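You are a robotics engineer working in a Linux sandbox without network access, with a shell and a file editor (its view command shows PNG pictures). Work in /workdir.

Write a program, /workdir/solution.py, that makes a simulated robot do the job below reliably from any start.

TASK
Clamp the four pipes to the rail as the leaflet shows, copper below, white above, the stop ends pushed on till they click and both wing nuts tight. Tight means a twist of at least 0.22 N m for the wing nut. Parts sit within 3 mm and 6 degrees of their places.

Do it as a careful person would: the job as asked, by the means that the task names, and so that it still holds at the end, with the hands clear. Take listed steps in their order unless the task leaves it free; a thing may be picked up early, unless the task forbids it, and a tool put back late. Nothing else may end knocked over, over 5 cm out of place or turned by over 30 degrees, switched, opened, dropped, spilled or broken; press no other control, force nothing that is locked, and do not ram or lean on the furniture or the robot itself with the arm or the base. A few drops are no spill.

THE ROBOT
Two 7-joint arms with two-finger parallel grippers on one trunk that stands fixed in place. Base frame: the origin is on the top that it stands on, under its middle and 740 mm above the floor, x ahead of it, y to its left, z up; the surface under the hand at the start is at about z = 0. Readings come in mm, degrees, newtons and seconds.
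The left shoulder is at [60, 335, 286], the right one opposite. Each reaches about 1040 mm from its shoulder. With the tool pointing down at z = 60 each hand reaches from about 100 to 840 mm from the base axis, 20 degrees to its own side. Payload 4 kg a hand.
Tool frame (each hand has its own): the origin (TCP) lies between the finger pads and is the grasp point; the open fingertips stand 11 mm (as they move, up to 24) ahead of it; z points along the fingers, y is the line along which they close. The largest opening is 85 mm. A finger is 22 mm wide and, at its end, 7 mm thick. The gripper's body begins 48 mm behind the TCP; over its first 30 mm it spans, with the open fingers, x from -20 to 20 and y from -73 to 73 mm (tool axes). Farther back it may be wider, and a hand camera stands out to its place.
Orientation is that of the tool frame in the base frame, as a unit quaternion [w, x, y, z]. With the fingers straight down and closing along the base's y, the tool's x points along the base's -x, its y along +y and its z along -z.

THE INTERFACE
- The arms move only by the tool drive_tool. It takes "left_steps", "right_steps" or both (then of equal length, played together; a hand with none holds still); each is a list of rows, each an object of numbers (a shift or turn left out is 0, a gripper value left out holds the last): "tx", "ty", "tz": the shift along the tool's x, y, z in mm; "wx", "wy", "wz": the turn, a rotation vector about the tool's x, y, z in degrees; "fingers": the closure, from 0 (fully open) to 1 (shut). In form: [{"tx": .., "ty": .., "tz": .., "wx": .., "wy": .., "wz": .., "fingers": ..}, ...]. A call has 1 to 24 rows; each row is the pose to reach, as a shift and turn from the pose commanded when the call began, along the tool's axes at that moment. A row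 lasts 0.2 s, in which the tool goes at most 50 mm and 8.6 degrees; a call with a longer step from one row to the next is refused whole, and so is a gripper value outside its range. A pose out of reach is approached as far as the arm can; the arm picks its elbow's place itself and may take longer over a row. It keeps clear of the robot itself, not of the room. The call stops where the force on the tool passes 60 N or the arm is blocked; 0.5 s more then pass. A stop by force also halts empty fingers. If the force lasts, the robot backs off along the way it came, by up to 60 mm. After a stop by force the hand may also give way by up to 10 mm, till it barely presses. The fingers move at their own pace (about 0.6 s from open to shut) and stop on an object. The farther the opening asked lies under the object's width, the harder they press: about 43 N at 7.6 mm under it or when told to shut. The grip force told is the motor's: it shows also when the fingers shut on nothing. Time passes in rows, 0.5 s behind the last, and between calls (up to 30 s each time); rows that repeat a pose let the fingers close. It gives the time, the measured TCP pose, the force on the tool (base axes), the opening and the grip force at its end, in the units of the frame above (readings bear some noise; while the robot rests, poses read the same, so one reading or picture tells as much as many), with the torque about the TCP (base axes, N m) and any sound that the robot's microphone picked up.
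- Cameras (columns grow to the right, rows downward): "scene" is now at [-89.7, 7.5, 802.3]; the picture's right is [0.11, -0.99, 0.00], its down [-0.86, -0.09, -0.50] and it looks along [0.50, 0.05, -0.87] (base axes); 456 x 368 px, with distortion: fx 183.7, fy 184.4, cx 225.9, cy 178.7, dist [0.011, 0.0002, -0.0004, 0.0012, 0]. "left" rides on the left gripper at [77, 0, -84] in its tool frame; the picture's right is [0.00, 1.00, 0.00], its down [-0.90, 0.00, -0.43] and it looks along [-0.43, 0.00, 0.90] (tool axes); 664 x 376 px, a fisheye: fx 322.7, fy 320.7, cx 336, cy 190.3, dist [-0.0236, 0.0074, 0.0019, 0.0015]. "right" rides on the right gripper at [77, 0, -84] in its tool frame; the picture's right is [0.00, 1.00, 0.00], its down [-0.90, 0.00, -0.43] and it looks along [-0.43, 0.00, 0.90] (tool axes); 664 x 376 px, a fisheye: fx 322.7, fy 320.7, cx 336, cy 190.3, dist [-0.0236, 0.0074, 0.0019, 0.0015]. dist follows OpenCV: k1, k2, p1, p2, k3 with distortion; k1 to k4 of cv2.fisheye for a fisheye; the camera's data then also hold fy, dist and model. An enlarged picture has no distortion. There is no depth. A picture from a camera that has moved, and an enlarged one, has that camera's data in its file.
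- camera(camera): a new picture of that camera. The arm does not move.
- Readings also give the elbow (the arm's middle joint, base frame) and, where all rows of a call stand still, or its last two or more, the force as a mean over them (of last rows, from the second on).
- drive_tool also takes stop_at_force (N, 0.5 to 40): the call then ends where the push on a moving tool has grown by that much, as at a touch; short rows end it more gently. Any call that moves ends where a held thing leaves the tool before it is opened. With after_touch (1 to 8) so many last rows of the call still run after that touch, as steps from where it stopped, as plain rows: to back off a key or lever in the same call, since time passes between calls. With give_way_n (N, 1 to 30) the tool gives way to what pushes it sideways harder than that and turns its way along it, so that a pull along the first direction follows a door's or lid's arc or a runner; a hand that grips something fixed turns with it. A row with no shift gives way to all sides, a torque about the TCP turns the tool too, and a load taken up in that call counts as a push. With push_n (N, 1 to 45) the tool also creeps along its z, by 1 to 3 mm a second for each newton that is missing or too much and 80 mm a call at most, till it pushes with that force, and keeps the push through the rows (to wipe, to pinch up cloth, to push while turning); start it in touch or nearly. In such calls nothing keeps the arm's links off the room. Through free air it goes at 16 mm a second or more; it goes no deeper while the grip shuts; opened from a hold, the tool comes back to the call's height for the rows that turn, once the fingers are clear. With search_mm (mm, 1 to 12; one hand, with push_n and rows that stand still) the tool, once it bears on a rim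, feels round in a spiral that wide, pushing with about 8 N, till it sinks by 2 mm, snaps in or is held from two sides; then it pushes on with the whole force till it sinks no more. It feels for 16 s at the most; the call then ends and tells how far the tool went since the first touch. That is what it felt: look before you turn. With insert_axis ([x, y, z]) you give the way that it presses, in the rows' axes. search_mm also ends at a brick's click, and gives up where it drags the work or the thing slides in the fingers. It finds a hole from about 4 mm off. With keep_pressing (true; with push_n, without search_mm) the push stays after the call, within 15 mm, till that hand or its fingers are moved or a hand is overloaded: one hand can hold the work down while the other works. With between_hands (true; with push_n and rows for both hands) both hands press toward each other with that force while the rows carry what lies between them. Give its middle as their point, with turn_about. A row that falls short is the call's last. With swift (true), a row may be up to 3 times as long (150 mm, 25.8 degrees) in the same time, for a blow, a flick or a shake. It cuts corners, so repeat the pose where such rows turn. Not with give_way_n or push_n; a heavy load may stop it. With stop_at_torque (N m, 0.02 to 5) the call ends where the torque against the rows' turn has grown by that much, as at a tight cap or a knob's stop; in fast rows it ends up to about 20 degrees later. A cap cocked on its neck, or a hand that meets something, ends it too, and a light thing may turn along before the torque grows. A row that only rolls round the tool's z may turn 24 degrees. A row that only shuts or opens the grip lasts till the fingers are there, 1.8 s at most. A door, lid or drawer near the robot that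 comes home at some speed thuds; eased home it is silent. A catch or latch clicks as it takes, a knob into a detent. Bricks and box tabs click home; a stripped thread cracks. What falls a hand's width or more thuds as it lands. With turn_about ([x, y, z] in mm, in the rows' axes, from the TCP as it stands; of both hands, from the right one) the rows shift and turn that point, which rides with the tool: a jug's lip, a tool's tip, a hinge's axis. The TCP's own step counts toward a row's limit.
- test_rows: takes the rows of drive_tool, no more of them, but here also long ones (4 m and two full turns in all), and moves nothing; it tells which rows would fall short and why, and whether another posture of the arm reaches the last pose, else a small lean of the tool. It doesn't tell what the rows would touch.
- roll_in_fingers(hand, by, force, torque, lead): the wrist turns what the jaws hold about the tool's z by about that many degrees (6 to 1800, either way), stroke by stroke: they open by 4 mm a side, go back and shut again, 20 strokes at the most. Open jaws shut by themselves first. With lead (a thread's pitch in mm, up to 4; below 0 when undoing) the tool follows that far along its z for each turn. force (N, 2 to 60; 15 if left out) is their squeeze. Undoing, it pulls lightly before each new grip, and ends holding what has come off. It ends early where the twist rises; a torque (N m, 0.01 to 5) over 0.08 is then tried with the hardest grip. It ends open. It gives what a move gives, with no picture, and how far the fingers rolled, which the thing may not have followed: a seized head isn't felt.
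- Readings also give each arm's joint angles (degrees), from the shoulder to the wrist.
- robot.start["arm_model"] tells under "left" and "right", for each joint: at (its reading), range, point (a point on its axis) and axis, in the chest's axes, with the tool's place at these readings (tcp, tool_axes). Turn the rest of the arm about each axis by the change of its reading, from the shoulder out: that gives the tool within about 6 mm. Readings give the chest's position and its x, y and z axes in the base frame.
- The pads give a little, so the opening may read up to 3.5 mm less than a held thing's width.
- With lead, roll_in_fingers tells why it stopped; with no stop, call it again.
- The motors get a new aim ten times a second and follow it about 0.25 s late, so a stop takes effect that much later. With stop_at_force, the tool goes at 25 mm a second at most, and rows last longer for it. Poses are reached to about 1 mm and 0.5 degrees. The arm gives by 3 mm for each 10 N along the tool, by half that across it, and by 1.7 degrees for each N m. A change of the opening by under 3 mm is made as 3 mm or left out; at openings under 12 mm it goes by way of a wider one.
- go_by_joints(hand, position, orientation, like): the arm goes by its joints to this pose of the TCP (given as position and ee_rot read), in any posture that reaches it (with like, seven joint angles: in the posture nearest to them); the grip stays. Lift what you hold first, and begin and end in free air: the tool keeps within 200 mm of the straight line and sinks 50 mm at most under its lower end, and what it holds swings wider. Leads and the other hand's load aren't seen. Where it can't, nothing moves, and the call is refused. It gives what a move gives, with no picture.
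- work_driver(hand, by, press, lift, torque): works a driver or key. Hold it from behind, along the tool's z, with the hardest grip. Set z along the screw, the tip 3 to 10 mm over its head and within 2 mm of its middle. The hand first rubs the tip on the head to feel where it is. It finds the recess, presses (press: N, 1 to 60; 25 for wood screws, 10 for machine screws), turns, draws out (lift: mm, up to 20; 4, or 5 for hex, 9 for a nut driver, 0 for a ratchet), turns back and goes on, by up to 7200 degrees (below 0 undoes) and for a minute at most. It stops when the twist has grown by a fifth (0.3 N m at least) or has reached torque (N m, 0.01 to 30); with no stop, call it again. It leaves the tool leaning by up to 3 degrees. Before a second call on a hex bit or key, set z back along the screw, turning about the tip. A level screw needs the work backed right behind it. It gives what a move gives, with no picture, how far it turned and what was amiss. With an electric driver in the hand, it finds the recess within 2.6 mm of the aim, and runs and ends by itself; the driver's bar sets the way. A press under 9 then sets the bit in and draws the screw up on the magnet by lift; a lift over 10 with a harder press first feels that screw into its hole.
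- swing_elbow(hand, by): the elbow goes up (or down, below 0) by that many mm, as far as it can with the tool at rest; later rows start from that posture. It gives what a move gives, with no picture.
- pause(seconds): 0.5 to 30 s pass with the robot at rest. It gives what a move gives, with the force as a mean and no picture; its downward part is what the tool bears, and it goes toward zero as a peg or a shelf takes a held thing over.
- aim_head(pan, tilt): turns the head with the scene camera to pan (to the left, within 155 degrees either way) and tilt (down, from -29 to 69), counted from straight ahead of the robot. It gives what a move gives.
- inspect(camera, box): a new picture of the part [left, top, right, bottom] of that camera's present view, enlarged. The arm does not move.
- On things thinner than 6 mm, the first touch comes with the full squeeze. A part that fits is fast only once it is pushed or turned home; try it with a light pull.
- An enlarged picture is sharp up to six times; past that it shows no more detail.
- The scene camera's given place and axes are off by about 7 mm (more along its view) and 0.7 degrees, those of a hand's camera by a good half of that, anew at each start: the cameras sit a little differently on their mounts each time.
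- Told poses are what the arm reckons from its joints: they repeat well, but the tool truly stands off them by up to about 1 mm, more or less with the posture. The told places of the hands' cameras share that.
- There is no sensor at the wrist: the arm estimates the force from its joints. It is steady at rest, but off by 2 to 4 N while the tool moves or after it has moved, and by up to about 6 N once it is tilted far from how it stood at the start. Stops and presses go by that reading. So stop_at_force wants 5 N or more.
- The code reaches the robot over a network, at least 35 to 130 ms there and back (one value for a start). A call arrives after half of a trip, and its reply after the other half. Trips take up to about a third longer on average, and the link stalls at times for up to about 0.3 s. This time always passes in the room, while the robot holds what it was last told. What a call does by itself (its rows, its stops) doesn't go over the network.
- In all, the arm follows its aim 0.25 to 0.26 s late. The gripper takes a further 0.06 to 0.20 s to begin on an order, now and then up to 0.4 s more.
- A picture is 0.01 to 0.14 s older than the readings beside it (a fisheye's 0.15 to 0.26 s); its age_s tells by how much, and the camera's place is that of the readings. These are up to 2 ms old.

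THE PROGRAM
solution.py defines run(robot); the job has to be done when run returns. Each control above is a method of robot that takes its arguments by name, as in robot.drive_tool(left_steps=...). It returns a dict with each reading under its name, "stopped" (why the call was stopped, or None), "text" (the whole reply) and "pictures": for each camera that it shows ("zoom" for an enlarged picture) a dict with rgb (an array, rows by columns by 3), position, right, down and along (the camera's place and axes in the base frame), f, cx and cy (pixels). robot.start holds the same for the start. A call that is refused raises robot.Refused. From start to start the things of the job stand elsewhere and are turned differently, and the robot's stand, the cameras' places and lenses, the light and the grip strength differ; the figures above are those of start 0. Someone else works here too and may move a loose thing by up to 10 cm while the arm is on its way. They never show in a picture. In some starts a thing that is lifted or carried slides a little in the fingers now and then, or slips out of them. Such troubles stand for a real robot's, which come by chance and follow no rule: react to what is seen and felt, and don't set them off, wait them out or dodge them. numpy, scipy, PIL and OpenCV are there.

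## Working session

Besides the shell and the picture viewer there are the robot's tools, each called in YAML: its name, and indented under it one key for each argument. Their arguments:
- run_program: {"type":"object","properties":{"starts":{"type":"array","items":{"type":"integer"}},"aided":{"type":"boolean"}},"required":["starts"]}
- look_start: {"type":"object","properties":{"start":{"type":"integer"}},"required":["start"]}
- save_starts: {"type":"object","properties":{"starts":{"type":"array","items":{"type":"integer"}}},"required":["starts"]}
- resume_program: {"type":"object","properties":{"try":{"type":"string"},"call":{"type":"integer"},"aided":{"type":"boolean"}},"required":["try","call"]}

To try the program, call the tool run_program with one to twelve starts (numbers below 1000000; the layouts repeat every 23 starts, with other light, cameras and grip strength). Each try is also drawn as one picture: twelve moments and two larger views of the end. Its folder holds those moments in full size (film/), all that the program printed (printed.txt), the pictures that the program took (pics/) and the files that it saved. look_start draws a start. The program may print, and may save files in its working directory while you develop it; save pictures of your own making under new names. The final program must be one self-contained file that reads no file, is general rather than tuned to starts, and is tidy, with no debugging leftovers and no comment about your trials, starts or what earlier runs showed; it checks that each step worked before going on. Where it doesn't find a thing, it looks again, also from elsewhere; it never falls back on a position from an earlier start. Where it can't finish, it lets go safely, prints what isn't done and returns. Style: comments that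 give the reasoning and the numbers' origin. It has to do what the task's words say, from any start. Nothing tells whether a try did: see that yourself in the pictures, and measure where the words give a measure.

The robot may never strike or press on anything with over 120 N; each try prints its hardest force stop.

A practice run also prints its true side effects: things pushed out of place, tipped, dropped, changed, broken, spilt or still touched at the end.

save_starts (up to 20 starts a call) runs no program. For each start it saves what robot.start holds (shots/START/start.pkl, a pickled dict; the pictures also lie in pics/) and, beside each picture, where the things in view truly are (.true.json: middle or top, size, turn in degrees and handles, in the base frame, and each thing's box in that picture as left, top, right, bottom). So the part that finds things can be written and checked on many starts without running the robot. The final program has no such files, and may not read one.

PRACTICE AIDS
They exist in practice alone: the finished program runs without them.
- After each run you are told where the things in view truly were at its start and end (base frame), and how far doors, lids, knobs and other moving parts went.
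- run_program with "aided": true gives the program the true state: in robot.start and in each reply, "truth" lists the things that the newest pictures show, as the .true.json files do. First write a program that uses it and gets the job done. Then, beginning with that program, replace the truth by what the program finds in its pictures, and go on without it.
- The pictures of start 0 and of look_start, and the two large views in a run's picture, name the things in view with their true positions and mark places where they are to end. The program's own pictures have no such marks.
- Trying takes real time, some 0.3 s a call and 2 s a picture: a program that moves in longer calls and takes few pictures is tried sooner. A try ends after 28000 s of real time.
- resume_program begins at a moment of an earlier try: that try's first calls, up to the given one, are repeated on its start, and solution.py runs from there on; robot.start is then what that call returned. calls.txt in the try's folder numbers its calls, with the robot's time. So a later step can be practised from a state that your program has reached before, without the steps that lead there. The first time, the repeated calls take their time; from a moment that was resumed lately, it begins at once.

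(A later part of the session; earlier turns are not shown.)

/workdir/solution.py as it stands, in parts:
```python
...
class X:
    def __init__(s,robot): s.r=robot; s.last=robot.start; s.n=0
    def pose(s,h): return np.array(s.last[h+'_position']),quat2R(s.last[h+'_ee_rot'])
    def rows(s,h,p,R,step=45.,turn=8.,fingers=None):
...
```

```bash
cd /workdir
mkdir -p src; cat > src/a_head.py <<'E'
"""Clamp four pipes to the rail, in the ten steps of the leaflet.

Each hand camera is first calibrated on the rail. Loose parts are found by colour and
outline, and measured by fitting the edges of their models to enlarged pictures. A part
that lies the wrong way up is turned in quarter turns on the table before it is fitted.
Every step is checked by touch, sound or sight, and tried again if it went wrong.

Units are mm, degrees and newtons. A pose is a 4 x 4 matrix in the base frame.
"""
import itertools

import cv2
import numpy as np
from scipy.optimize import least_squares
from scipy.spatial.transform import Rotation


class Setback(Exception):
    """A step went wrong in a way that another try may mend."""


# ---------------------------------------------------------------------------- geometry

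X, Y, Z = np.eye(3)


def pose(position=(0, 0, 0), turn=(0, 0, 0)):
    """A pose from a position and either a rotation vector or a rotation matrix."""
    result = np.eye(4)
    result[:3, 3] = position
    result[:3, :3] = turn if np.ndim(turn) == 2 else Rotation.from_rotvec(turn, degrees=True).as_matrix()
    return result


def shift(x=0.0, y=0.0, z=0.0):
    return pose((x, y, z))


def spin(axis, angle):
    return pose(turn=axis * float(angle))


def inverse(frame):
    return pose(-frame[:3, :3].T @ frame[:3, 3], frame[:3, :3].T)


def apply(frame, points):
    return np.asarray(points, float) @ frame[:3, :3].T + frame[:3, 3]


def twist(frame):
    """The six numbers of a pose: its shift and its rotation vector."""
    return np.r_[frame[:3, 3], Rotation.from_matrix(frame[:3, :3]).as_rotvec(degrees=True)]


def untwist(numbers):
    return pose(numbers[:3], numbers[3:])


def blend(start, end, share):
    """The pose that lies the given share of the way from one pose to another."""
    return start @ untwist(share * twist(inverse(start) @ end))


def gap(first, second):
    """The distance and the angle between two poses."""
    numbers = twist(inverse(first) @ second)
    return np.linalg.norm(numbers[:3]), np.linalg.norm(numbers[3:])


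def heading(vector):
    return np.degrees(np.arctan2(vector[1], vector[0]))


def wrap(angle, period=360):
    return (angle + period / 2) % period - period / 2


def unit(vectors):
    return vectors / np.maximum(np.linalg.norm(vectors, axis=-1, keepdims=True), 1e-9)


def grid(*axes):
    return np.array(list(itertools.product(*axes)), float)


def span(limit, step):
    return np.arange(-limit, limit + step / 2, step)


E
cat > src/b_models.py <<'E'
# ------------------------------------------------------------------------------ models

def line_samples(start, end, spacing):
    """Points and tangents along an edge; its very ends belong to two edges and are left out."""
    count = max(1, round(np.linalg.norm(end - start) / spacing))
    shares = (np.arange(count)[:, None] + 0.5) / count
    return np.c_[start + shares * (end - start), np.tile(unit(end - start), (count, 1))]


def circle_samples(radius, height, spacing):
    angles = np.linspace(0, 2 * np.pi, max(12, round(2 * np.pi * radius / spacing)), endpoint=False)
    cos, sin = np.cos(angles), np.sin(angles)
    return np.c_[radius * cos, radius * sin, 0 * cos + height, -sin, cos, 0 * cos]


def moved_samples(frame, samples):
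    return np.c_[apply(frame, samples[:, :3]), samples[:, 3:] @ frame[:3, :3].T]


class Prism:
    """An outline in the xy plane of a frame, drawn out along z from low to high."""

    def __init__(self, outline, low, high, frame=np.eye(4)):
        self.outline, self.frame = np.array(outline, float), frame
        self.low, self.high = np.r_[self.outline.min(0), low], np.r_[self.outline.max(0), high]

    def loops(self):
        return [np.c_[self.outline, np.full(len(self.outline), z)] for z in (self.low[2], self.high[2])]

    def contains(self, points):
        """Even-odd rule: a ray along x from an inner point crosses the outline an odd number of times."""
        x, y = points[..., 0], points[..., 1]
        inside = np.zeros(x.shape, bool)
        for (x0, y0), (x1, y1) in zip(self.outline, np.roll(self.outline, 1, 0)):
            if y0 != y1:
                inside ^= ((y0 > y) != (y1 > y)) & (x < x0 + (y - y0) * (x1 - x0) / (y1 - y0))
        return inside

    def edges(self, eye, spacing):
        bottom, top = self.loops()
        sides = unit(np.roll(self.outline, -1, 0) - self.outline)
        sharp = (sides * np.roll(sides, 1, 0)).sum(1) < np.cos(np.radians(30))
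        lines = [pair for loop in (bottom, top) for pair in zip(loop, np.roll(loop, -1, 0))]
        lines += zip(bottom[sharp], top[sharp])
        return np.vstack([line_samples(start, end, spacing) for start, end in lines])


class Lathe:
    """A round body about the z axis of a frame, from pairs of height and radius."""

    def __init__(self, profile, frame=np.eye(4)):
        self.profile, self.frame = np.array(profile, float), frame
        radius = self.profile[:, 1].max()
        self.low = np.array([-radius, -radius, self.profile[0, 0]])
        self.high = np.array([radius, radius, self.profile[-1, 0]])

    def loops(self):
        return [circle_samples(radius, height, radius / 3)[:, :3] for height, radius in self.profile]

    def contains(self, points):
        return np.hypot(points[..., 0], points[..., 1]) < np.interp(points[..., 2], *self.profile.T) - 0.2

    def edges(self, eye, spacing):
        """The circles of the profile, and the lines where the view grazes its straight stretches."""
        found = [circle_samples(radius, height, spacing) for height, radius in self.profile]
        distance = np.hypot(eye[0], eye[1])
        for (z0, r0), (z1, r1) in zip(self.profile, self.profile[1:]):
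            if r0 == r1 and distance > r0:
                for side in (-1, 1):
                    angle = np.arctan2(eye[1], eye[0]) + side * np.arccos(r0 / distance)
                    foot = r0 * np.array([np.cos(angle), np.sin(angle), 0])
                    found.append(line_samples(foot + z0 * Z, foot + z1 * Z, spacing))
        return np.vstack(found)


def rectangle(x0, x1, y0, y1):
    return [(x0, y0), (x1, y0), (x1, y1), (x0, y1)]


def block(x0, x1, y0, y1, z0, z1, frame=np.eye(4)):
    return Prism(rectangle(x0, x1, y0, y1), z0, z1, frame)


class Model:
    """Solids, and marks on them (holes, printed lines) as points with tangents."""

    def __init__(self, solids, marks=(), spacing=2.0):
        self.solids, self.marks, self.spacing = solids, list(marks), spacing
        self.points = np.vstack([apply(solid.frame, loop) for solid in solids for loop in solid.loops()])

    def edges(self, eye):
        return np.vstack(self.marks + [
            moved_samples(solid.frame, solid.edges(apply(inverse(solid.frame), eye), self.spacing))
            for solid in self.solids])

    def hides(self, points, eye):
        """Which points the solids hide from the eye: each ray is probed where it crosses a solid's bounds."""
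        hidden = np.zeros(len(points), bool)
        for solid in self.solids:
            back = inverse(solid.frame)
            origins = apply(back, points)
            rays = apply(back, eye) - origins
            rays[np.abs(rays) < 1e-9] = 1e-9
            # The bounds are drawn in a little, so that a solid doesn't hide its own edges.
            bounds = np.stack([solid.low + 0.15 - origins, solid.high - 0.15 - origins]) / rays
            enter = np.maximum(bounds.min(0).max(1), 0.6 / np.linalg.norm(rays, axis=1))
            leave = np.minimum(bounds.max(0).min(1), 1)
            hit = np.flatnonzero((enter < leave) & ~hidden)
            shares = enter[hit, None] + (leave - enter)[hit, None] * np.linspace(0.02, 0.98, 16)
            hidden[hit] = solid.contains(origins[hit, None] + shares[..., None] * rays[hit, None]).any(1)
        return hidden


# Sizes were measured in calibrated close-ups. The rail's frame has x along its arrow, and its
# origin on the table under the plate's middle; the leaflet's top view centres the pipes on it.
STUD_X, STUD_TOP = 85.0, 118.5
PIPE_Y, PIPE_RADIUS, PIPE_END = 25.0, 11.0, 140.0
CHANNEL_Z = 22.0
PROFILE_YZ = pose(turn=np.c_[Y, Z, X])      # an outline drawn in y and z, drawn out along x
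PROFILE_XZ = pose(turn=np.c_[X, Z, -Y])
ALONG_X = spin(Y, 90)


def grooved_side(height):
    """One long side of a clamp's outline, with a half-round groove for each pipe."""
    angles = np.radians(np.linspace(0, 180, 9))
    grooves = [(y + PIPE_RADIUS * np.cos(a), height - PIPE_RADIUS * np.sin(a))
               for y in (PIPE_Y, -PIPE_Y) for a in angles]
    return np.array([(47, height)] + grooves + [(-47, height)])


def clamp_model(outline, half_height):
    return Model([Prism(outline, -15, 15, PROFILE_YZ)],
                 [circle_samples(5, z, 1.2) for z in (-half_height, half_height)])


def rail_model():
    solids = [block(-125, 125, -70, 70, 0, 6)]
    for x in (-STUD_X, STUD_X):
        solids.append(block(x - 19, x + 19, -60, 60, 6, CHANNEL_Z))
        solids.append(Lathe([(CHANNEL_Z, 4), (STUD_TOP - 1, 4), (STUD_TOP, 3.3)], shift(x)))
    label = [np.array([x, y, 6.0]) for x, y in rectangle(6, 56, -67, -37)]
    return Model(solids, [line_samples(a, b, 1.5) for a, b in zip(label, np.roll(label, 1, 0))], 3.0)


WING = np.array([(8, -10), (12, -9), (21, 0.3), (21, 9), (15, 11), (8.5, 0)])
MODELS = {
    "rail": rail_model(),
    "green": clamp_model(np.r_[grooved_side(10), [(-47, -10), (47, -10)]], 10),
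    "black": clamp_model(np.r_[grooved_side(22), -grooved_side(22)], 22),
    "cover": Model([block(-15, 15, -45, 45, -2, 2)], [circle_samples(5, z, 1.2) for z in (-2, 2)]),
    "pipe": Model([Lathe([(-PIPE_END, 13.5), (-110, 13.5)], ALONG_X),
                   Lathe([(-110, PIPE_RADIUS), (PIPE_END, PIPE_RADIUS)], ALONG_X)], spacing=2.5),
    "stop end": Model([Lathe([(-14, 15), (11, 15), (14, 12)])], [circle_samples(11.5, -14, 1.5)], 1.5),
    "nut": Model([Lathe([(-11, 9), (0, 9)])] + [Prism(WING * (side, 1), -2.5, 2.5, PROFILE_XZ) for side in (-1, 1)],
                 [circle_samples(4, z, 1.2) for z in (-11, 0)], 1.2),
}


E
cat > src/c_vision.py <<'E'
# ------------------------------------------------------------------------------ vision

class Picture:
    """A picture with its camera's pose (x right, y down, z along the view) and lens."""

    def __init__(self, data, correction=np.eye(4)):
        self.rgb = data["rgb"]
        axes = np.c_[data["right"], data["down"], data["along"]]
        self.told = pose(data["position"], Rotation.from_matrix(axes).as_matrix())
        self.frame = self.told @ correction
        self.focal = np.array([data["f"], data.get("fy", data["f"])])
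        self.centre = np.array([data["cx"], data["cy"]])
        self.fisheye = data["dist"] if data.get("model") == "fisheye" else None
        self.tones = None

    @property
    def eye(self):
        return self.frame[:3, 3]

    def project(self, points, frame=None):
        local = apply(inverse(self.frame if frame is None else frame), points)
        if self.fisheye is None:
            return local[..., :2] / np.maximum(local[..., 2:], 1) * self.focal + self.centre
        radius = np.maximum(np.linalg.norm(local[..., :2], axis=-1, keepdims=True), 1e-9)
        angle = np.arctan2(radius, local[..., 2:])
        bent = angle * (1 + sum(k * angle ** (2 * i + 2) for i, k in enumerate(self.fisheye)))
        return local[..., :2] / radius * bent * self.focal + self.centre

    def shows(self, pixels, margin=3):
        return ((pixels > margin) & (pixels < np.array(self.rgb.shape[1::-1]) - 1 - margin)).all(-1)

    def pixels_per_mm(self, point):
        return self.focal[0] / np.linalg.norm(point - self.eye)

    def tone_image(self, blur):
        """Log brightness and two log colour ratios. Logs make edges in the dark count, and the
        ratios weigh double because shadows and highlights hardly change them."""
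        if self.tones is None:
            red, green, blue = np.log(self.rgb.astype(np.float32) + 20).transpose(2, 0, 1)
            self.tones = np.dstack([(red + green + blue) / 3, 2 * (red - green), 2 * (green - blue)])
        return cv2.GaussianBlur(self.tones, (0, 0), blur)


def sample(image, pixels):
    pixels = pixels.astype(np.float32)
    return cv2.remap(image, pixels[..., 0], pixels[..., 1], cv2.INTER_LINEAR, borderMode=cv2.BORDER_REPLICATE)


def visible_edges(picture, model, frame, screens):
    """The model's edge points that the picture should show, with the edges' normals in it.
    Screens are pairs of a model and its pose that may stand in front."""
    samples = model.edges(apply(inverse(frame), picture.eye))
    points = apply(frame, samples[:, :3])
    pixels = picture.project(points)
    along = picture.project(apply(frame, samples[:, :3] + 0.1 * samples[:, 3:])) - pixels
    # An edge that points at the camera has no direction in the picture.
    keep = picture.shows(pixels) & (np.linalg.norm(along, axis=1) > 0.03 * picture.pixels_per_mm(frame[:3, 3]))
    for other, place in [(model, frame)] + list(screens):
        back = inverse(place)
        keep[keep] = ~other.hides(apply(back, points[keep]), apply(back, picture.eye))
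    return samples[keep, :3], unit(along[keep] @ [[0, 1], [-1, 0]])


EDGE_CONTRAST = 0.06    # tone step per pixel of a clear edge; the wood's grain stays under a third of it


def edge_offsets(picture, image, pixels, normals, reach):
    """For each point, the distance along its normal to the most likely edge, and that edge's clearness."""
    steps = np.arange(-np.ceil(reach) - 2, np.ceil(reach) + 3)
    lines = pixels[:, None] + steps[:, None] * normals[:, None]
    sideways = normals[:, None] @ [[0, -1], [1, 0]]
    profiles = sum(sample(image, lines + k * sideways) for k in (-1.5, 0, 1.5)) / 3
    slope = np.linalg.norm(profiles[:, 2:] - profiles[:, :-2], axis=2) / 2
    before, here, after = slope[:, :-2], slope[:, 1:-1], slope[:, 2:]
    merit = np.sqrt(here) * ((here >= before) & (here > after)) * np.exp(-(steps[2:-2] / reach) ** 2)
    best = (np.arange(len(pixels)), merit.argmax(1))
    fraction = (before - after)[best] / np.minimum(2 * (before + after - 2 * here)[best], -1e-9)
    clearness = np.clip(1.5 * here[best] / EDGE_CONTRAST - 0.5, 0, 1) * (merit[best] > 0)
    return steps[2:-2][best[1]] + np.clip(fraction, -0.5, 0.5), clearness * picture.shows(pixels)


class Fit:
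    """A model's pose, fitted to the edges in a picture.

    The pose may differ from the guess by a shift and turn in the axes of `about`; `slack` gives
    the spread expected of each of these six numbers. If `trials` lists such differences, the fit
    begins at the best of them. `support` is the share of the visible edges that were found.
    """

    def __init__(self, picture, model, guess, about, slack, screens=(), trials=None):
        self.picture, self.about, self.local = picture, about, inverse(about) @ guess
        self.change, self.pose, self.support = np.zeros(6), guess, 0.0
        self.points, self.normals = visible_edges(picture, model, guess, screens)
        self.scale = picture.pixels_per_mm(guess[:3, 3])
        if trials is not None and len(self.points) >= 12:
            self.change = self.best_trial(trials, np.array(slack, float))
        image = picture.tone_image(0.8)
        for reach in (2.5, 1.5, 0.8):
            self.points, self.normals = visible_edges(picture, model, self.placed(self.change), screens)
            if len(self.points) < 12:
                return
            for _ in range(3):
                self.improve(image, max(reach * self.scale, 2.0), np.array(slack, float))
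        self.pose = self.placed(self.change)
        pixels = self.pixels(self.change)
        tolerance = max(0.5 * self.scale, 1.2)
        offsets, clearness = edge_offsets(picture, image, pixels, self.normals, 1.5 * tolerance)
        self.found = pixels + offsets[:, None] * self.normals
        self.weights = clearness * (np.abs(offsets) < tolerance)
        self.support = self.weights.mean()

    def placed(self, change):
        return self.about @ untwist(change) @ self.local

    def pixels(self, change):
        return self.picture.project(apply(self.placed(change), self.points))

    def best_trial(self, trials, slack):
        """The trial whose edges lie on the most contrast, seen blurred by about the trials' spacing."""
        blur = max(0.7 * self.scale, 1.0)
        image = self.picture.tone_image(blur)
        stride = max(1, len(self.points) // 200)
        points, normals = apply(self.local, self.points[::stride]), self.normals[::stride]
        turns = Rotation.from_rotvec(trials[:, 3:], degrees=True).as_matrix()
        pixels = self.picture.project(apply(self.about, points @ turns.transpose(0, 2, 1) + trials[:, None, :3]))
        steps = sample(image, pixels + blur * normals) - sample(image, pixels - blur * normals)
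        contrast = np.tanh(np.linalg.norm(steps, axis=2) / (5 * EDGE_CONTRAST)) * self.picture.shows(pixels)
        return trials[np.argmax(contrast.mean(1) - 0.003 * ((trials / slack) ** 2).sum(1))]

    def improve(self, image, reach, slack):
        """One robust Gauss-Newton step toward the edges found within reach."""
        pixels = self.pixels(self.change)
        offsets, clearness = edge_offsets(self.picture, image, pixels, self.normals, reach)
        slopes = np.stack([((self.pixels(self.change + 0.01 * row) - pixels) * self.normals).sum(1) / 0.01
                           for row in np.eye(6)], 1)
        weights = clearness / (1 + (offsets / (0.35 * reach)) ** 2) / (0.5 * self.scale) ** 2
        normal = slopes.T @ (weights[:, None] * slopes) + np.diag(slack ** -2)
        self.change = self.change + np.linalg.solve(normal, slopes.T @ (weights * offsets) - self.change / slack ** 2)


def calibrate(fits, rail):
    """A hand camera's offset from its told pose, and the rail's pose as this arm reckons it,
    from free fits of the rail in pictures taken from several sides."""
    def unpack(numbers):
        return untwist(numbers[:6]), rail @ pose(numbers[6:9], Z * numbers[9])

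    def misfit(numbers):
        correction, place = unpack(numbers)
        # The spreads are those given for the camera's mount and for the arm's reckoning.
        parts = [numbers[:3] / 4, numbers[3:6] / 0.5, numbers[8:9] / 0.3, numbers[10:] / 0.25]
        for fit, error in zip(fits, numbers[10:].reshape(-1, 3)):
            camera = shift(*error) @ fit.picture.told @ correction
            pixels = fit.picture.project(apply(place, fit.points), camera)
            parts.append(((pixels - fit.found) * fit.normals).sum(1) * fit.weights / 1.5)
        return np.concatenate(parts)

    return unpack(least_squares(misfit, np.zeros(10 + 3 * len(fits))).x)


E
cat > dev.py <<'E'
import glob, json, pickle, sys, os
SRC=sorted(glob.glob('/workdir/src/*.py'))
for f in SRC: exec(compile(open(f).read(),f,'exec'))
np.set_printoptions(precision=2,suppress=True,linewidth=150)
def loadpic(path):
    if path.endswith('.pkl'): return pickle.load(open(path,'rb'))
    d=json.load(open(path[:-4]+'.json')); d['rgb']=cv2.imread(path)[:,:,::-1].copy(); return d
def draw(fit,im=None,k=1):
    if im is None: im=cv2.resize(fit.picture.rgb[:,:,::-1],None,fx=k,fy=k,interpolation=cv2.INTER_CUBIC)
    w=getattr(fit,'weights',np.zeros(len(fit.points)))
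    if len(w)!=len(fit.points): w=np.zeros(len(fit.points))
    for p,a in zip(fit.pixels(fit.change),w):
        q=((p+.5)*k-.5)*16
        cv2.circle(im,(int(q[0]),int(q[1])),16,(255,255,0) if a>.5 else (0,0,255),-1,cv2.LINE_AA,4)
    return im
def sheet(ims,cols,path,size=None):
    if size: ims=[cv2.resize(i,None,fx=size/i.shape[1],fy=size/i.shape[1],interpolation=cv2.INTER_AREA) for i in ims]
    h=max(i.shape[0] for i in ims); w=max(i.shape[1] for i in ims)
    ims=[cv2.copyMakeBorder(i,0,h-i.shape[0],0,w-i.shape[1],0) for i in ims]
    while len(ims)%cols: ims.append(np.zeros_like(ims[0]))
    cv2.imwrite(path,np.vstack([np.hstack(ims[r:r+cols]) for r in range(0,len(ims),cols)]))
E
cat > t.py <<'E'
from dev import *
import time
rail=pose((416.6,-77.4,0),Z*135.2)
fits=[]
for k in range(5):
    p=Picture(loadpic(f'runs/005_start0/rail{k}.pkl'))
    t=time.time()
    f=Fit(p,MODELS['rail'],rail,rail,[8,8,6,1,1,2],trials=grid(span(12,1.5),span(12,1.5),[-6,0,6],[0],[0],[-1,0,1]))
    print(f.change,f.support,len(f.points),time.time()-t); fits.append(f)
c,r=calibrate(fits,rail); print(twist(c),twist(r))
pickle.dump((c,r),open('cal0R.pkl','wb'))
# ortho of the rail at heights
ims=[]
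for k,z in ((0,6),(1,22)):
    p=Picture(loadpic(f'runs/005_start0/rail{k}.pkl'),c)
    g=np.stack(np.meshgrid(np.arange(-130,130,1/6),np.arange(75,-75,-1/6)),-1)
    im=sample(p.rgb,p.project(apply(r,np.dstack([g,np.full(g.shape[:2],z)]))))[:,:,::-1].copy()
    ims.append(im)
sheet([draw(fits[3],k=2)[300:1000],draw(fits[0],k=2)[400:1100]],1,'pics/m1.png')
sheet(ims,1,'pics/m2.png')
E
python3 t.py
```

```text
[-5.92  2.77  8.48  0.19  0.27 -0.15] 0.74053925 782 0.1786668300628662
[-3.69 -6.05  8.55 -0.49  0.31 -0.16] 0.8076734 783 0.11914515495300293
[ 5.83 -3.48  7.83 -0.1  -0.74 -0.16] 0.7717404 771 0.11953115463256836
[ 5.17  2.83  8.82  0.03 -0.39  0.22] 0.78168863 942 0.11978363990783691
[ 2.24  4.23  6.42 -0.1  -0.59  0.29] 0.71821606 946 0.11633181571960449
[-1.57 -3.13  7.33  0.27 -0.55 -0.07] [416.86 -77.22  -0.03   0.     0.   135.04]
```

View /workdir/pics/m1.png

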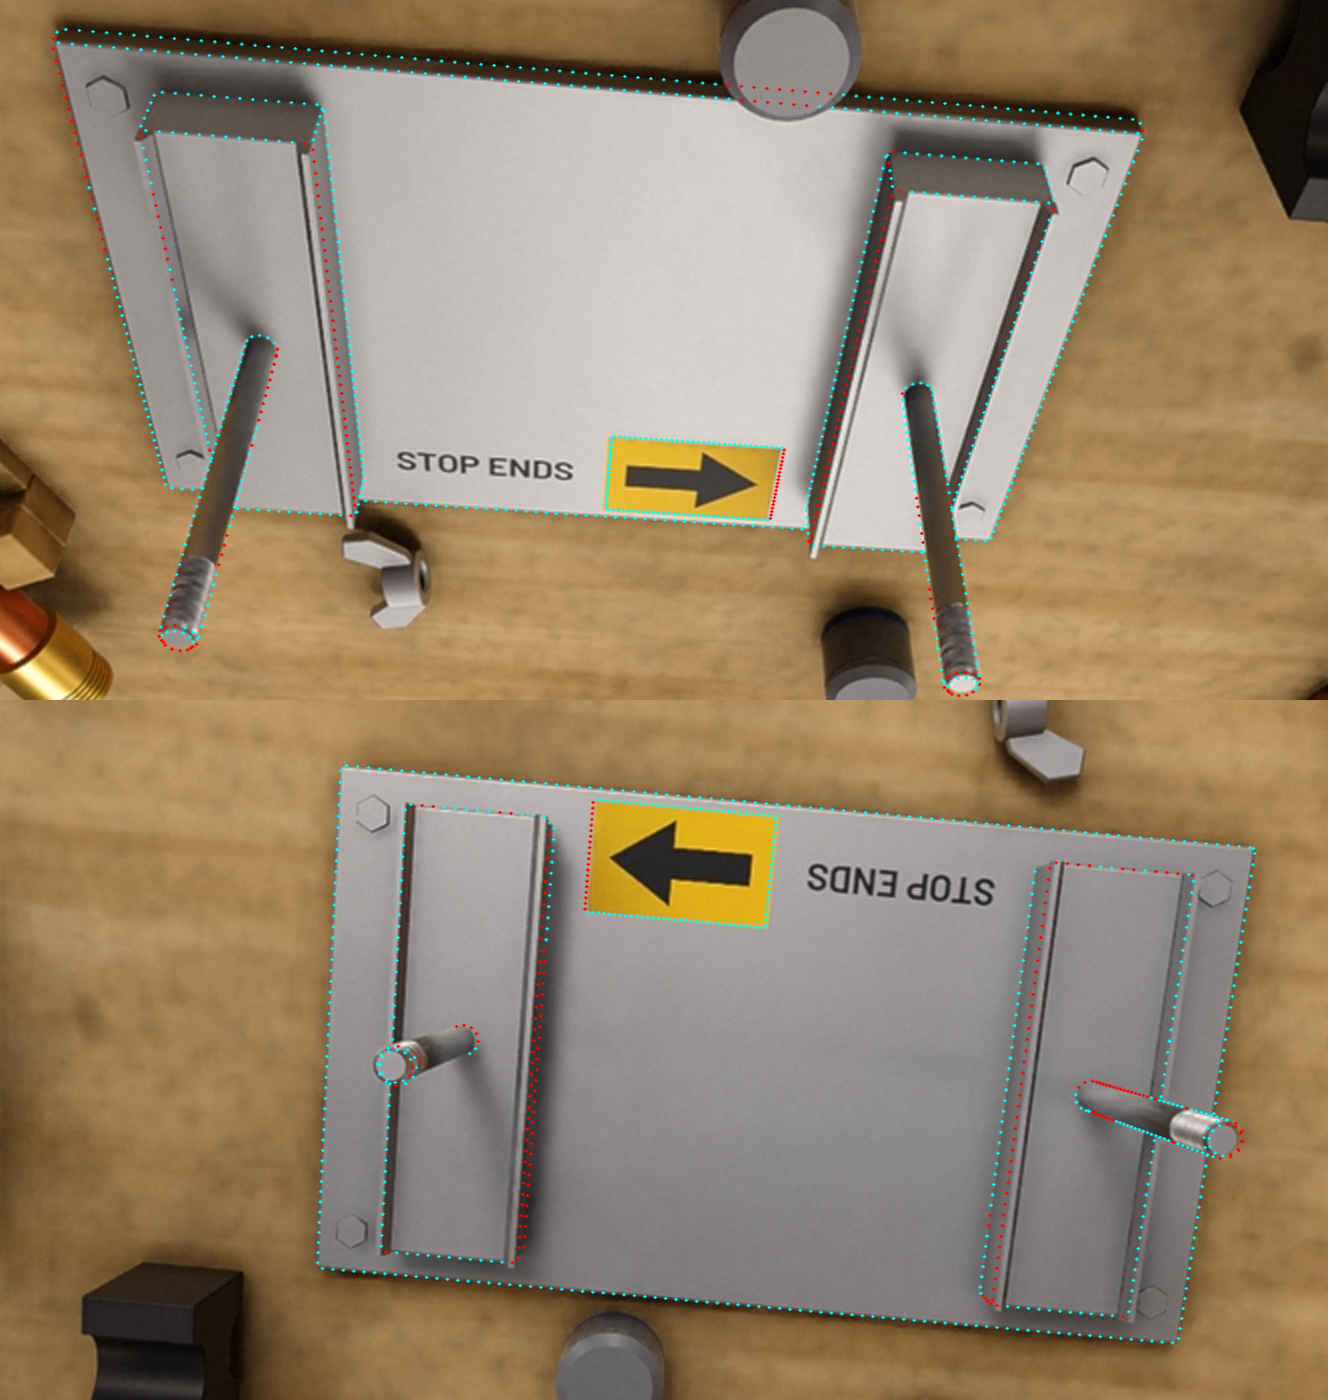

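```bash
cd /workdir; ls; cat src/a_head.py src/b_models.py
```

```text
c0.npy
cal0R.pkl
dev.py
e1.py
explib.py
mk.sh
mont.py
pics
runs
shots
solution.py
src
start0
t.py
truthlib.py
"""Clamp four pipes to the rail, in the ten steps of the leaflet.

Each hand camera is first calibrated on the rail. Loose parts are found by colour and
outline, and measured by fitting the edges of their models to enlarged pictures. A part
that lies the wrong way up is turned in quarter turns on the table before it is fitted.
Every step is checked by touch, sound or sight, and tried again if it went wrong.

Units are mm, degrees and newtons. A pose is a 4 x 4 matrix in the base frame.
"""
import itertools

import cv2
import numpy as np
from scipy.optimize import least_squares
from scipy.spatial.transform import Rotation


class Setback(Exception):
    """A step went wrong in a way that another try may mend."""


# ---------------------------------------------------------------------------- geometry

X, Y, Z = np.eye(3)


def pose(position=(0, 0, 0), turn=(0, 0, 0)):
    """A pose from a position and either a rotation vector or a rotation matrix."""
    result = np.eye(4)
    result[:3, 3] = position
    result[:3, :3] = turn if np.ndim(turn) == 2 else Rotation.from_rotvec(turn, degrees=True).as_matrix()
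    return result


def shift(x=0.0, y=0.0, z=0.0):
    return pose((x, y, z))


def spin(axis, angle):
    return pose(turn=axis * float(angle))


def inverse(frame):
    return pose(-frame[:3, :3].T @ frame[:3, 3], frame[:3, :3].T)


def apply(frame, points):
    return np.asarray(points, float) @ frame[:3, :3].T + frame[:3, 3]


def twist(frame):
    """The six numbers of a pose: its shift and its rotation vector."""
    return np.r_[frame[:3, 3], Rotation.from_matrix(frame[:3, :3]).as_rotvec(degrees=True)]


def untwist(numbers):
    return pose(numbers[:3], numbers[3:])


def blend(start, end, share):
    """The pose that lies the given share of the way from one pose to another."""
    return start @ untwist(share * twist(inverse(start) @ end))


def gap(first, second):
    """The distance and the angle between two poses."""
    numbers = twist(inverse(first) @ second)
    return np.linalg.norm(numbers[:3]), np.linalg.norm(numbers[3:])


def heading(vector):
    return np.degrees(np.arctan2(vector[1], vector[0]))


def wrap(angle, period=360):
    return (angle + period / 2) % period - period / 2


def unit(vectors):
    return vectors / np.maximum(np.linalg.norm(vectors, axis=-1, keepdims=True), 1e-9)


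def grid(*axes):
    return np.array(list(itertools.product(*axes)), float)


def span(limit, step):
    return np.arange(-limit, limit + step / 2, step)


# ------------------------------------------------------------------------------ models

def line_samples(start, end, spacing):
    """Points and tangents along an edge; its very ends belong to two edges and are left out."""
    count = max(1, round(np.linalg.norm(end - start) / spacing))
    shares = (np.arange(count)[:, None] + 0.5) / count
    return np.c_[start + shares * (end - start), np.tile(unit(end - start), (count, 1))]


def circle_samples(radius, height, spacing):
    angles = np.linspace(0, 2 * np.pi, max(12, round(2 * np.pi * radius / spacing)), endpoint=False)
    cos, sin = np.cos(angles), np.sin(angles)
    return np.c_[radius * cos, radius * sin, 0 * cos + height, -sin, cos, 0 * cos]


def moved_samples(frame, samples):
    return np.c_[apply(frame, samples[:, :3]), samples[:, 3:] @ frame[:3, :3].T]


class Prism:
    """An outline in the xy plane of a frame, drawn out along z from low to high."""

    def __init__(self, outline, low, high, frame=np.eye(4)):
        self.outline, self.frame = np.array(outline, float), frame
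        self.low, self.high = np.r_[self.outline.min(0), low], np.r_[self.outline.max(0), high]

    def loops(self):
        return [np.c_[self.outline, np.full(len(self.outline), z)] for z in (self.low[2], self.high[2])]

    def contains(self, points):
        """Even-odd rule: a ray along x from an inner point crosses the outline an odd number of times."""
        x, y = points[..., 0], points[..., 1]
        inside = np.zeros(x.shape, bool)
        for (x0, y0), (x1, y1) in zip(self.outline, np.roll(self.outline, 1, 0)):
            if y0 != y1:
                inside ^= ((y0 > y) != (y1 > y)) & (x < x0 + (y - y0) * (x1 - x0) / (y1 - y0))
        return inside

    def edges(self, eye, spacing):
        bottom, top = self.loops()
        sides = unit(np.roll(self.outline, -1, 0) - self.outline)
        sharp = (sides * np.roll(sides, 1, 0)).sum(1) < np.cos(np.radians(30))
        lines = [pair for loop in (bottom, top) for pair in zip(loop, np.roll(loop, -1, 0))]
        lines += zip(bottom[sharp], top[sharp])
        return np.vstack([line_samples(start, end, spacing) for start, end in lines])


class Lathe:
    """A round body about the z axis of a frame, from pairs of height and radius."""

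    def __init__(self, profile, frame=np.eye(4)):
        self.profile, self.frame = np.array(profile, float), frame
        radius = self.profile[:, 1].max()
        self.low = np.array([-radius, -radius, self.profile[0, 0]])
        self.high = np.array([radius, radius, self.profile[-1, 0]])

    def loops(self):
        return [circle_samples(radius, height, radius / 3)[:, :3] for height, radius in self.profile]

    def contains(self, points):
        return np.hypot(points[..., 0], points[..., 1]) < np.interp(points[..., 2], *self.profile.T) - 0.2

    def edges(self, eye, spacing):
        """The circles of the profile, and the lines where the view grazes its straight stretches."""
        found = [circle_samples(radius, height, spacing) for height, radius in self.profile]
        distance = np.hypot(eye[0], eye[1])
        for (z0, r0), (z1, r1) in zip(self.profile, self.profile[1:]):
            if r0 == r1 and distance > r0:
                for side in (-1, 1):
                    angle = np.arctan2(eye[1], eye[0]) + side * np.arccos(r0 / distance)
                    foot = r0 * np.array([np.cos(angle), np.sin(angle), 0])
                    found.append(line_samples(foot + z0 * Z, foot + z1 * Z, spacing))
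        return np.vstack(found)


def rectangle(x0, x1, y0, y1):
    return [(x0, y0), (x1, y0), (x1, y1), (x0, y1)]


def block(x0, x1, y0, y1, z0, z1, frame=np.eye(4)):
    return Prism(rectangle(x0, x1, y0, y1), z0, z1, frame)


class Model:
    """Solids, and marks on them (holes, printed lines) as points with tangents."""

    def __init__(self, solids, marks=(), spacing=2.0):
        self.solids, self.marks, self.spacing = solids, list(marks), spacing
        self.points = np.vstack([apply(solid.frame, loop) for solid in solids for loop in solid.loops()])

    def edges(self, eye):
        return np.vstack(self.marks + [
            moved_samples(solid.frame, solid.edges(apply(inverse(solid.frame), eye), self.spacing))
            for solid in self.solids])

    def hides(self, points, eye):
        """Which points the solids hide from the eye: each ray is probed where it crosses a solid's bounds."""
        hidden = np.zeros(len(points), bool)
        for solid in self.solids:
            back = inverse(solid.frame)
            origins = apply(back, points)
            rays = apply(back, eye) - origins
            rays[np.abs(rays) < 1e-9] = 1e-9
            # The bounds are drawn in a little, so that a solid doesn't hide its own edges.
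            bounds = np.stack([solid.low + 0.15 - origins, solid.high - 0.15 - origins]) / rays
            enter = np.maximum(bounds.min(0).max(1), 0.6 / np.linalg.norm(rays, axis=1))
            leave = np.minimum(bounds.max(0).min(1), 1)
            hit = np.flatnonzero((enter < leave) & ~hidden)
            shares = enter[hit, None] + (leave - enter)[hit, None] * np.linspace(0.02, 0.98, 16)
            hidden[hit] = solid.contains(origins[hit, None] + shares[..., None] * rays[hit, None]).any(1)
        return hidden


# Sizes were measured in calibrated close-ups. The rail's frame has x along its arrow, and its
# origin on the table under the plate's middle; the leaflet's top view centres the pipes on it.
STUD_X, STUD_TOP = 85.0, 118.5
PIPE_Y, PIPE_RADIUS, PIPE_END = 25.0, 11.0, 140.0
CHANNEL_Z = 22.0
PROFILE_YZ = pose(turn=np.c_[Y, Z, X])      # an outline drawn in y and z, drawn out along x
PROFILE_XZ = pose(turn=np.c_[X, Z, -Y])
ALONG_X = spin(Y, 90)


def grooved_side(height):
    """One long side of a clamp's outline, with a half-round groove for each pipe."""
    angles = np.radians(np.linspace(0, 180, 9))
    grooves = [(y + PIPE_RADIUS * np.cos(a), height - PIPE_RADIUS * np.sin(a))
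               for y in (PIPE_Y, -PIPE_Y) for a in angles]
    return np.array([(47, height)] + grooves + [(-47, height)])


def clamp_model(outline, half_height):
    return Model([Prism(outline, -15, 15, PROFILE_YZ)],
                 [circle_samples(5, z, 1.2) for z in (-half_height, half_height)])


def rail_model():
    solids = [block(-125, 125, -70, 70, 0, 6)]
    for x in (-STUD_X, STUD_X):
        solids.append(block(x - 19, x + 19, -60, 60, 6, CHANNEL_Z))
        solids.append(Lathe([(CHANNEL_Z, 4), (STUD_TOP - 1, 4), (STUD_TOP, 3.3)], shift(x)))
    label = [np.array([x, y, 6.0]) for x, y in rectangle(6, 56, -67, -37)]
    return Model(solids, [line_samples(a, b, 1.5) for a, b in zip(label, np.roll(label, 1, 0))], 3.0)


WING = np.array([(8, -10), (12, -9), (21, 0.3), (21, 9), (15, 11), (8.5, 0)])
MODELS = {
    "rail": rail_model(),
    "green": clamp_model(np.r_[grooved_side(10), [(-47, -10), (47, -10)]], 10),
    "black": clamp_model(np.r_[grooved_side(22), -grooved_side(22)], 22),
    "cover": Model([block(-15, 15, -45, 45, -2, 2)], [circle_samples(5, z, 1.2) for z in (-2, 2)]),
    "pipe": Model([Lathe([(-PIPE_END, 13.5), (-110, 13.5)], ALONG_X),
                   Lathe([(-110, PIPE_RADIUS), (PIPE_END, PIPE_RADIUS)], ALONG_X)], spacing=2.5),
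    "stop end": Model([Lathe([(-14, 15), (11, 15), (14, 12)])], [circle_samples(11.5, -14, 1.5)], 1.5),
    "nut": Model([Lathe([(-11, 9), (0, 9)])] + [Prism(WING * (side, 1), -2.5, 2.5, PROFILE_XZ) for side in (-1, 1)],
                 [circle_samples(4, z, 1.2) for z in (-11, 0)], 1.2),
}
```

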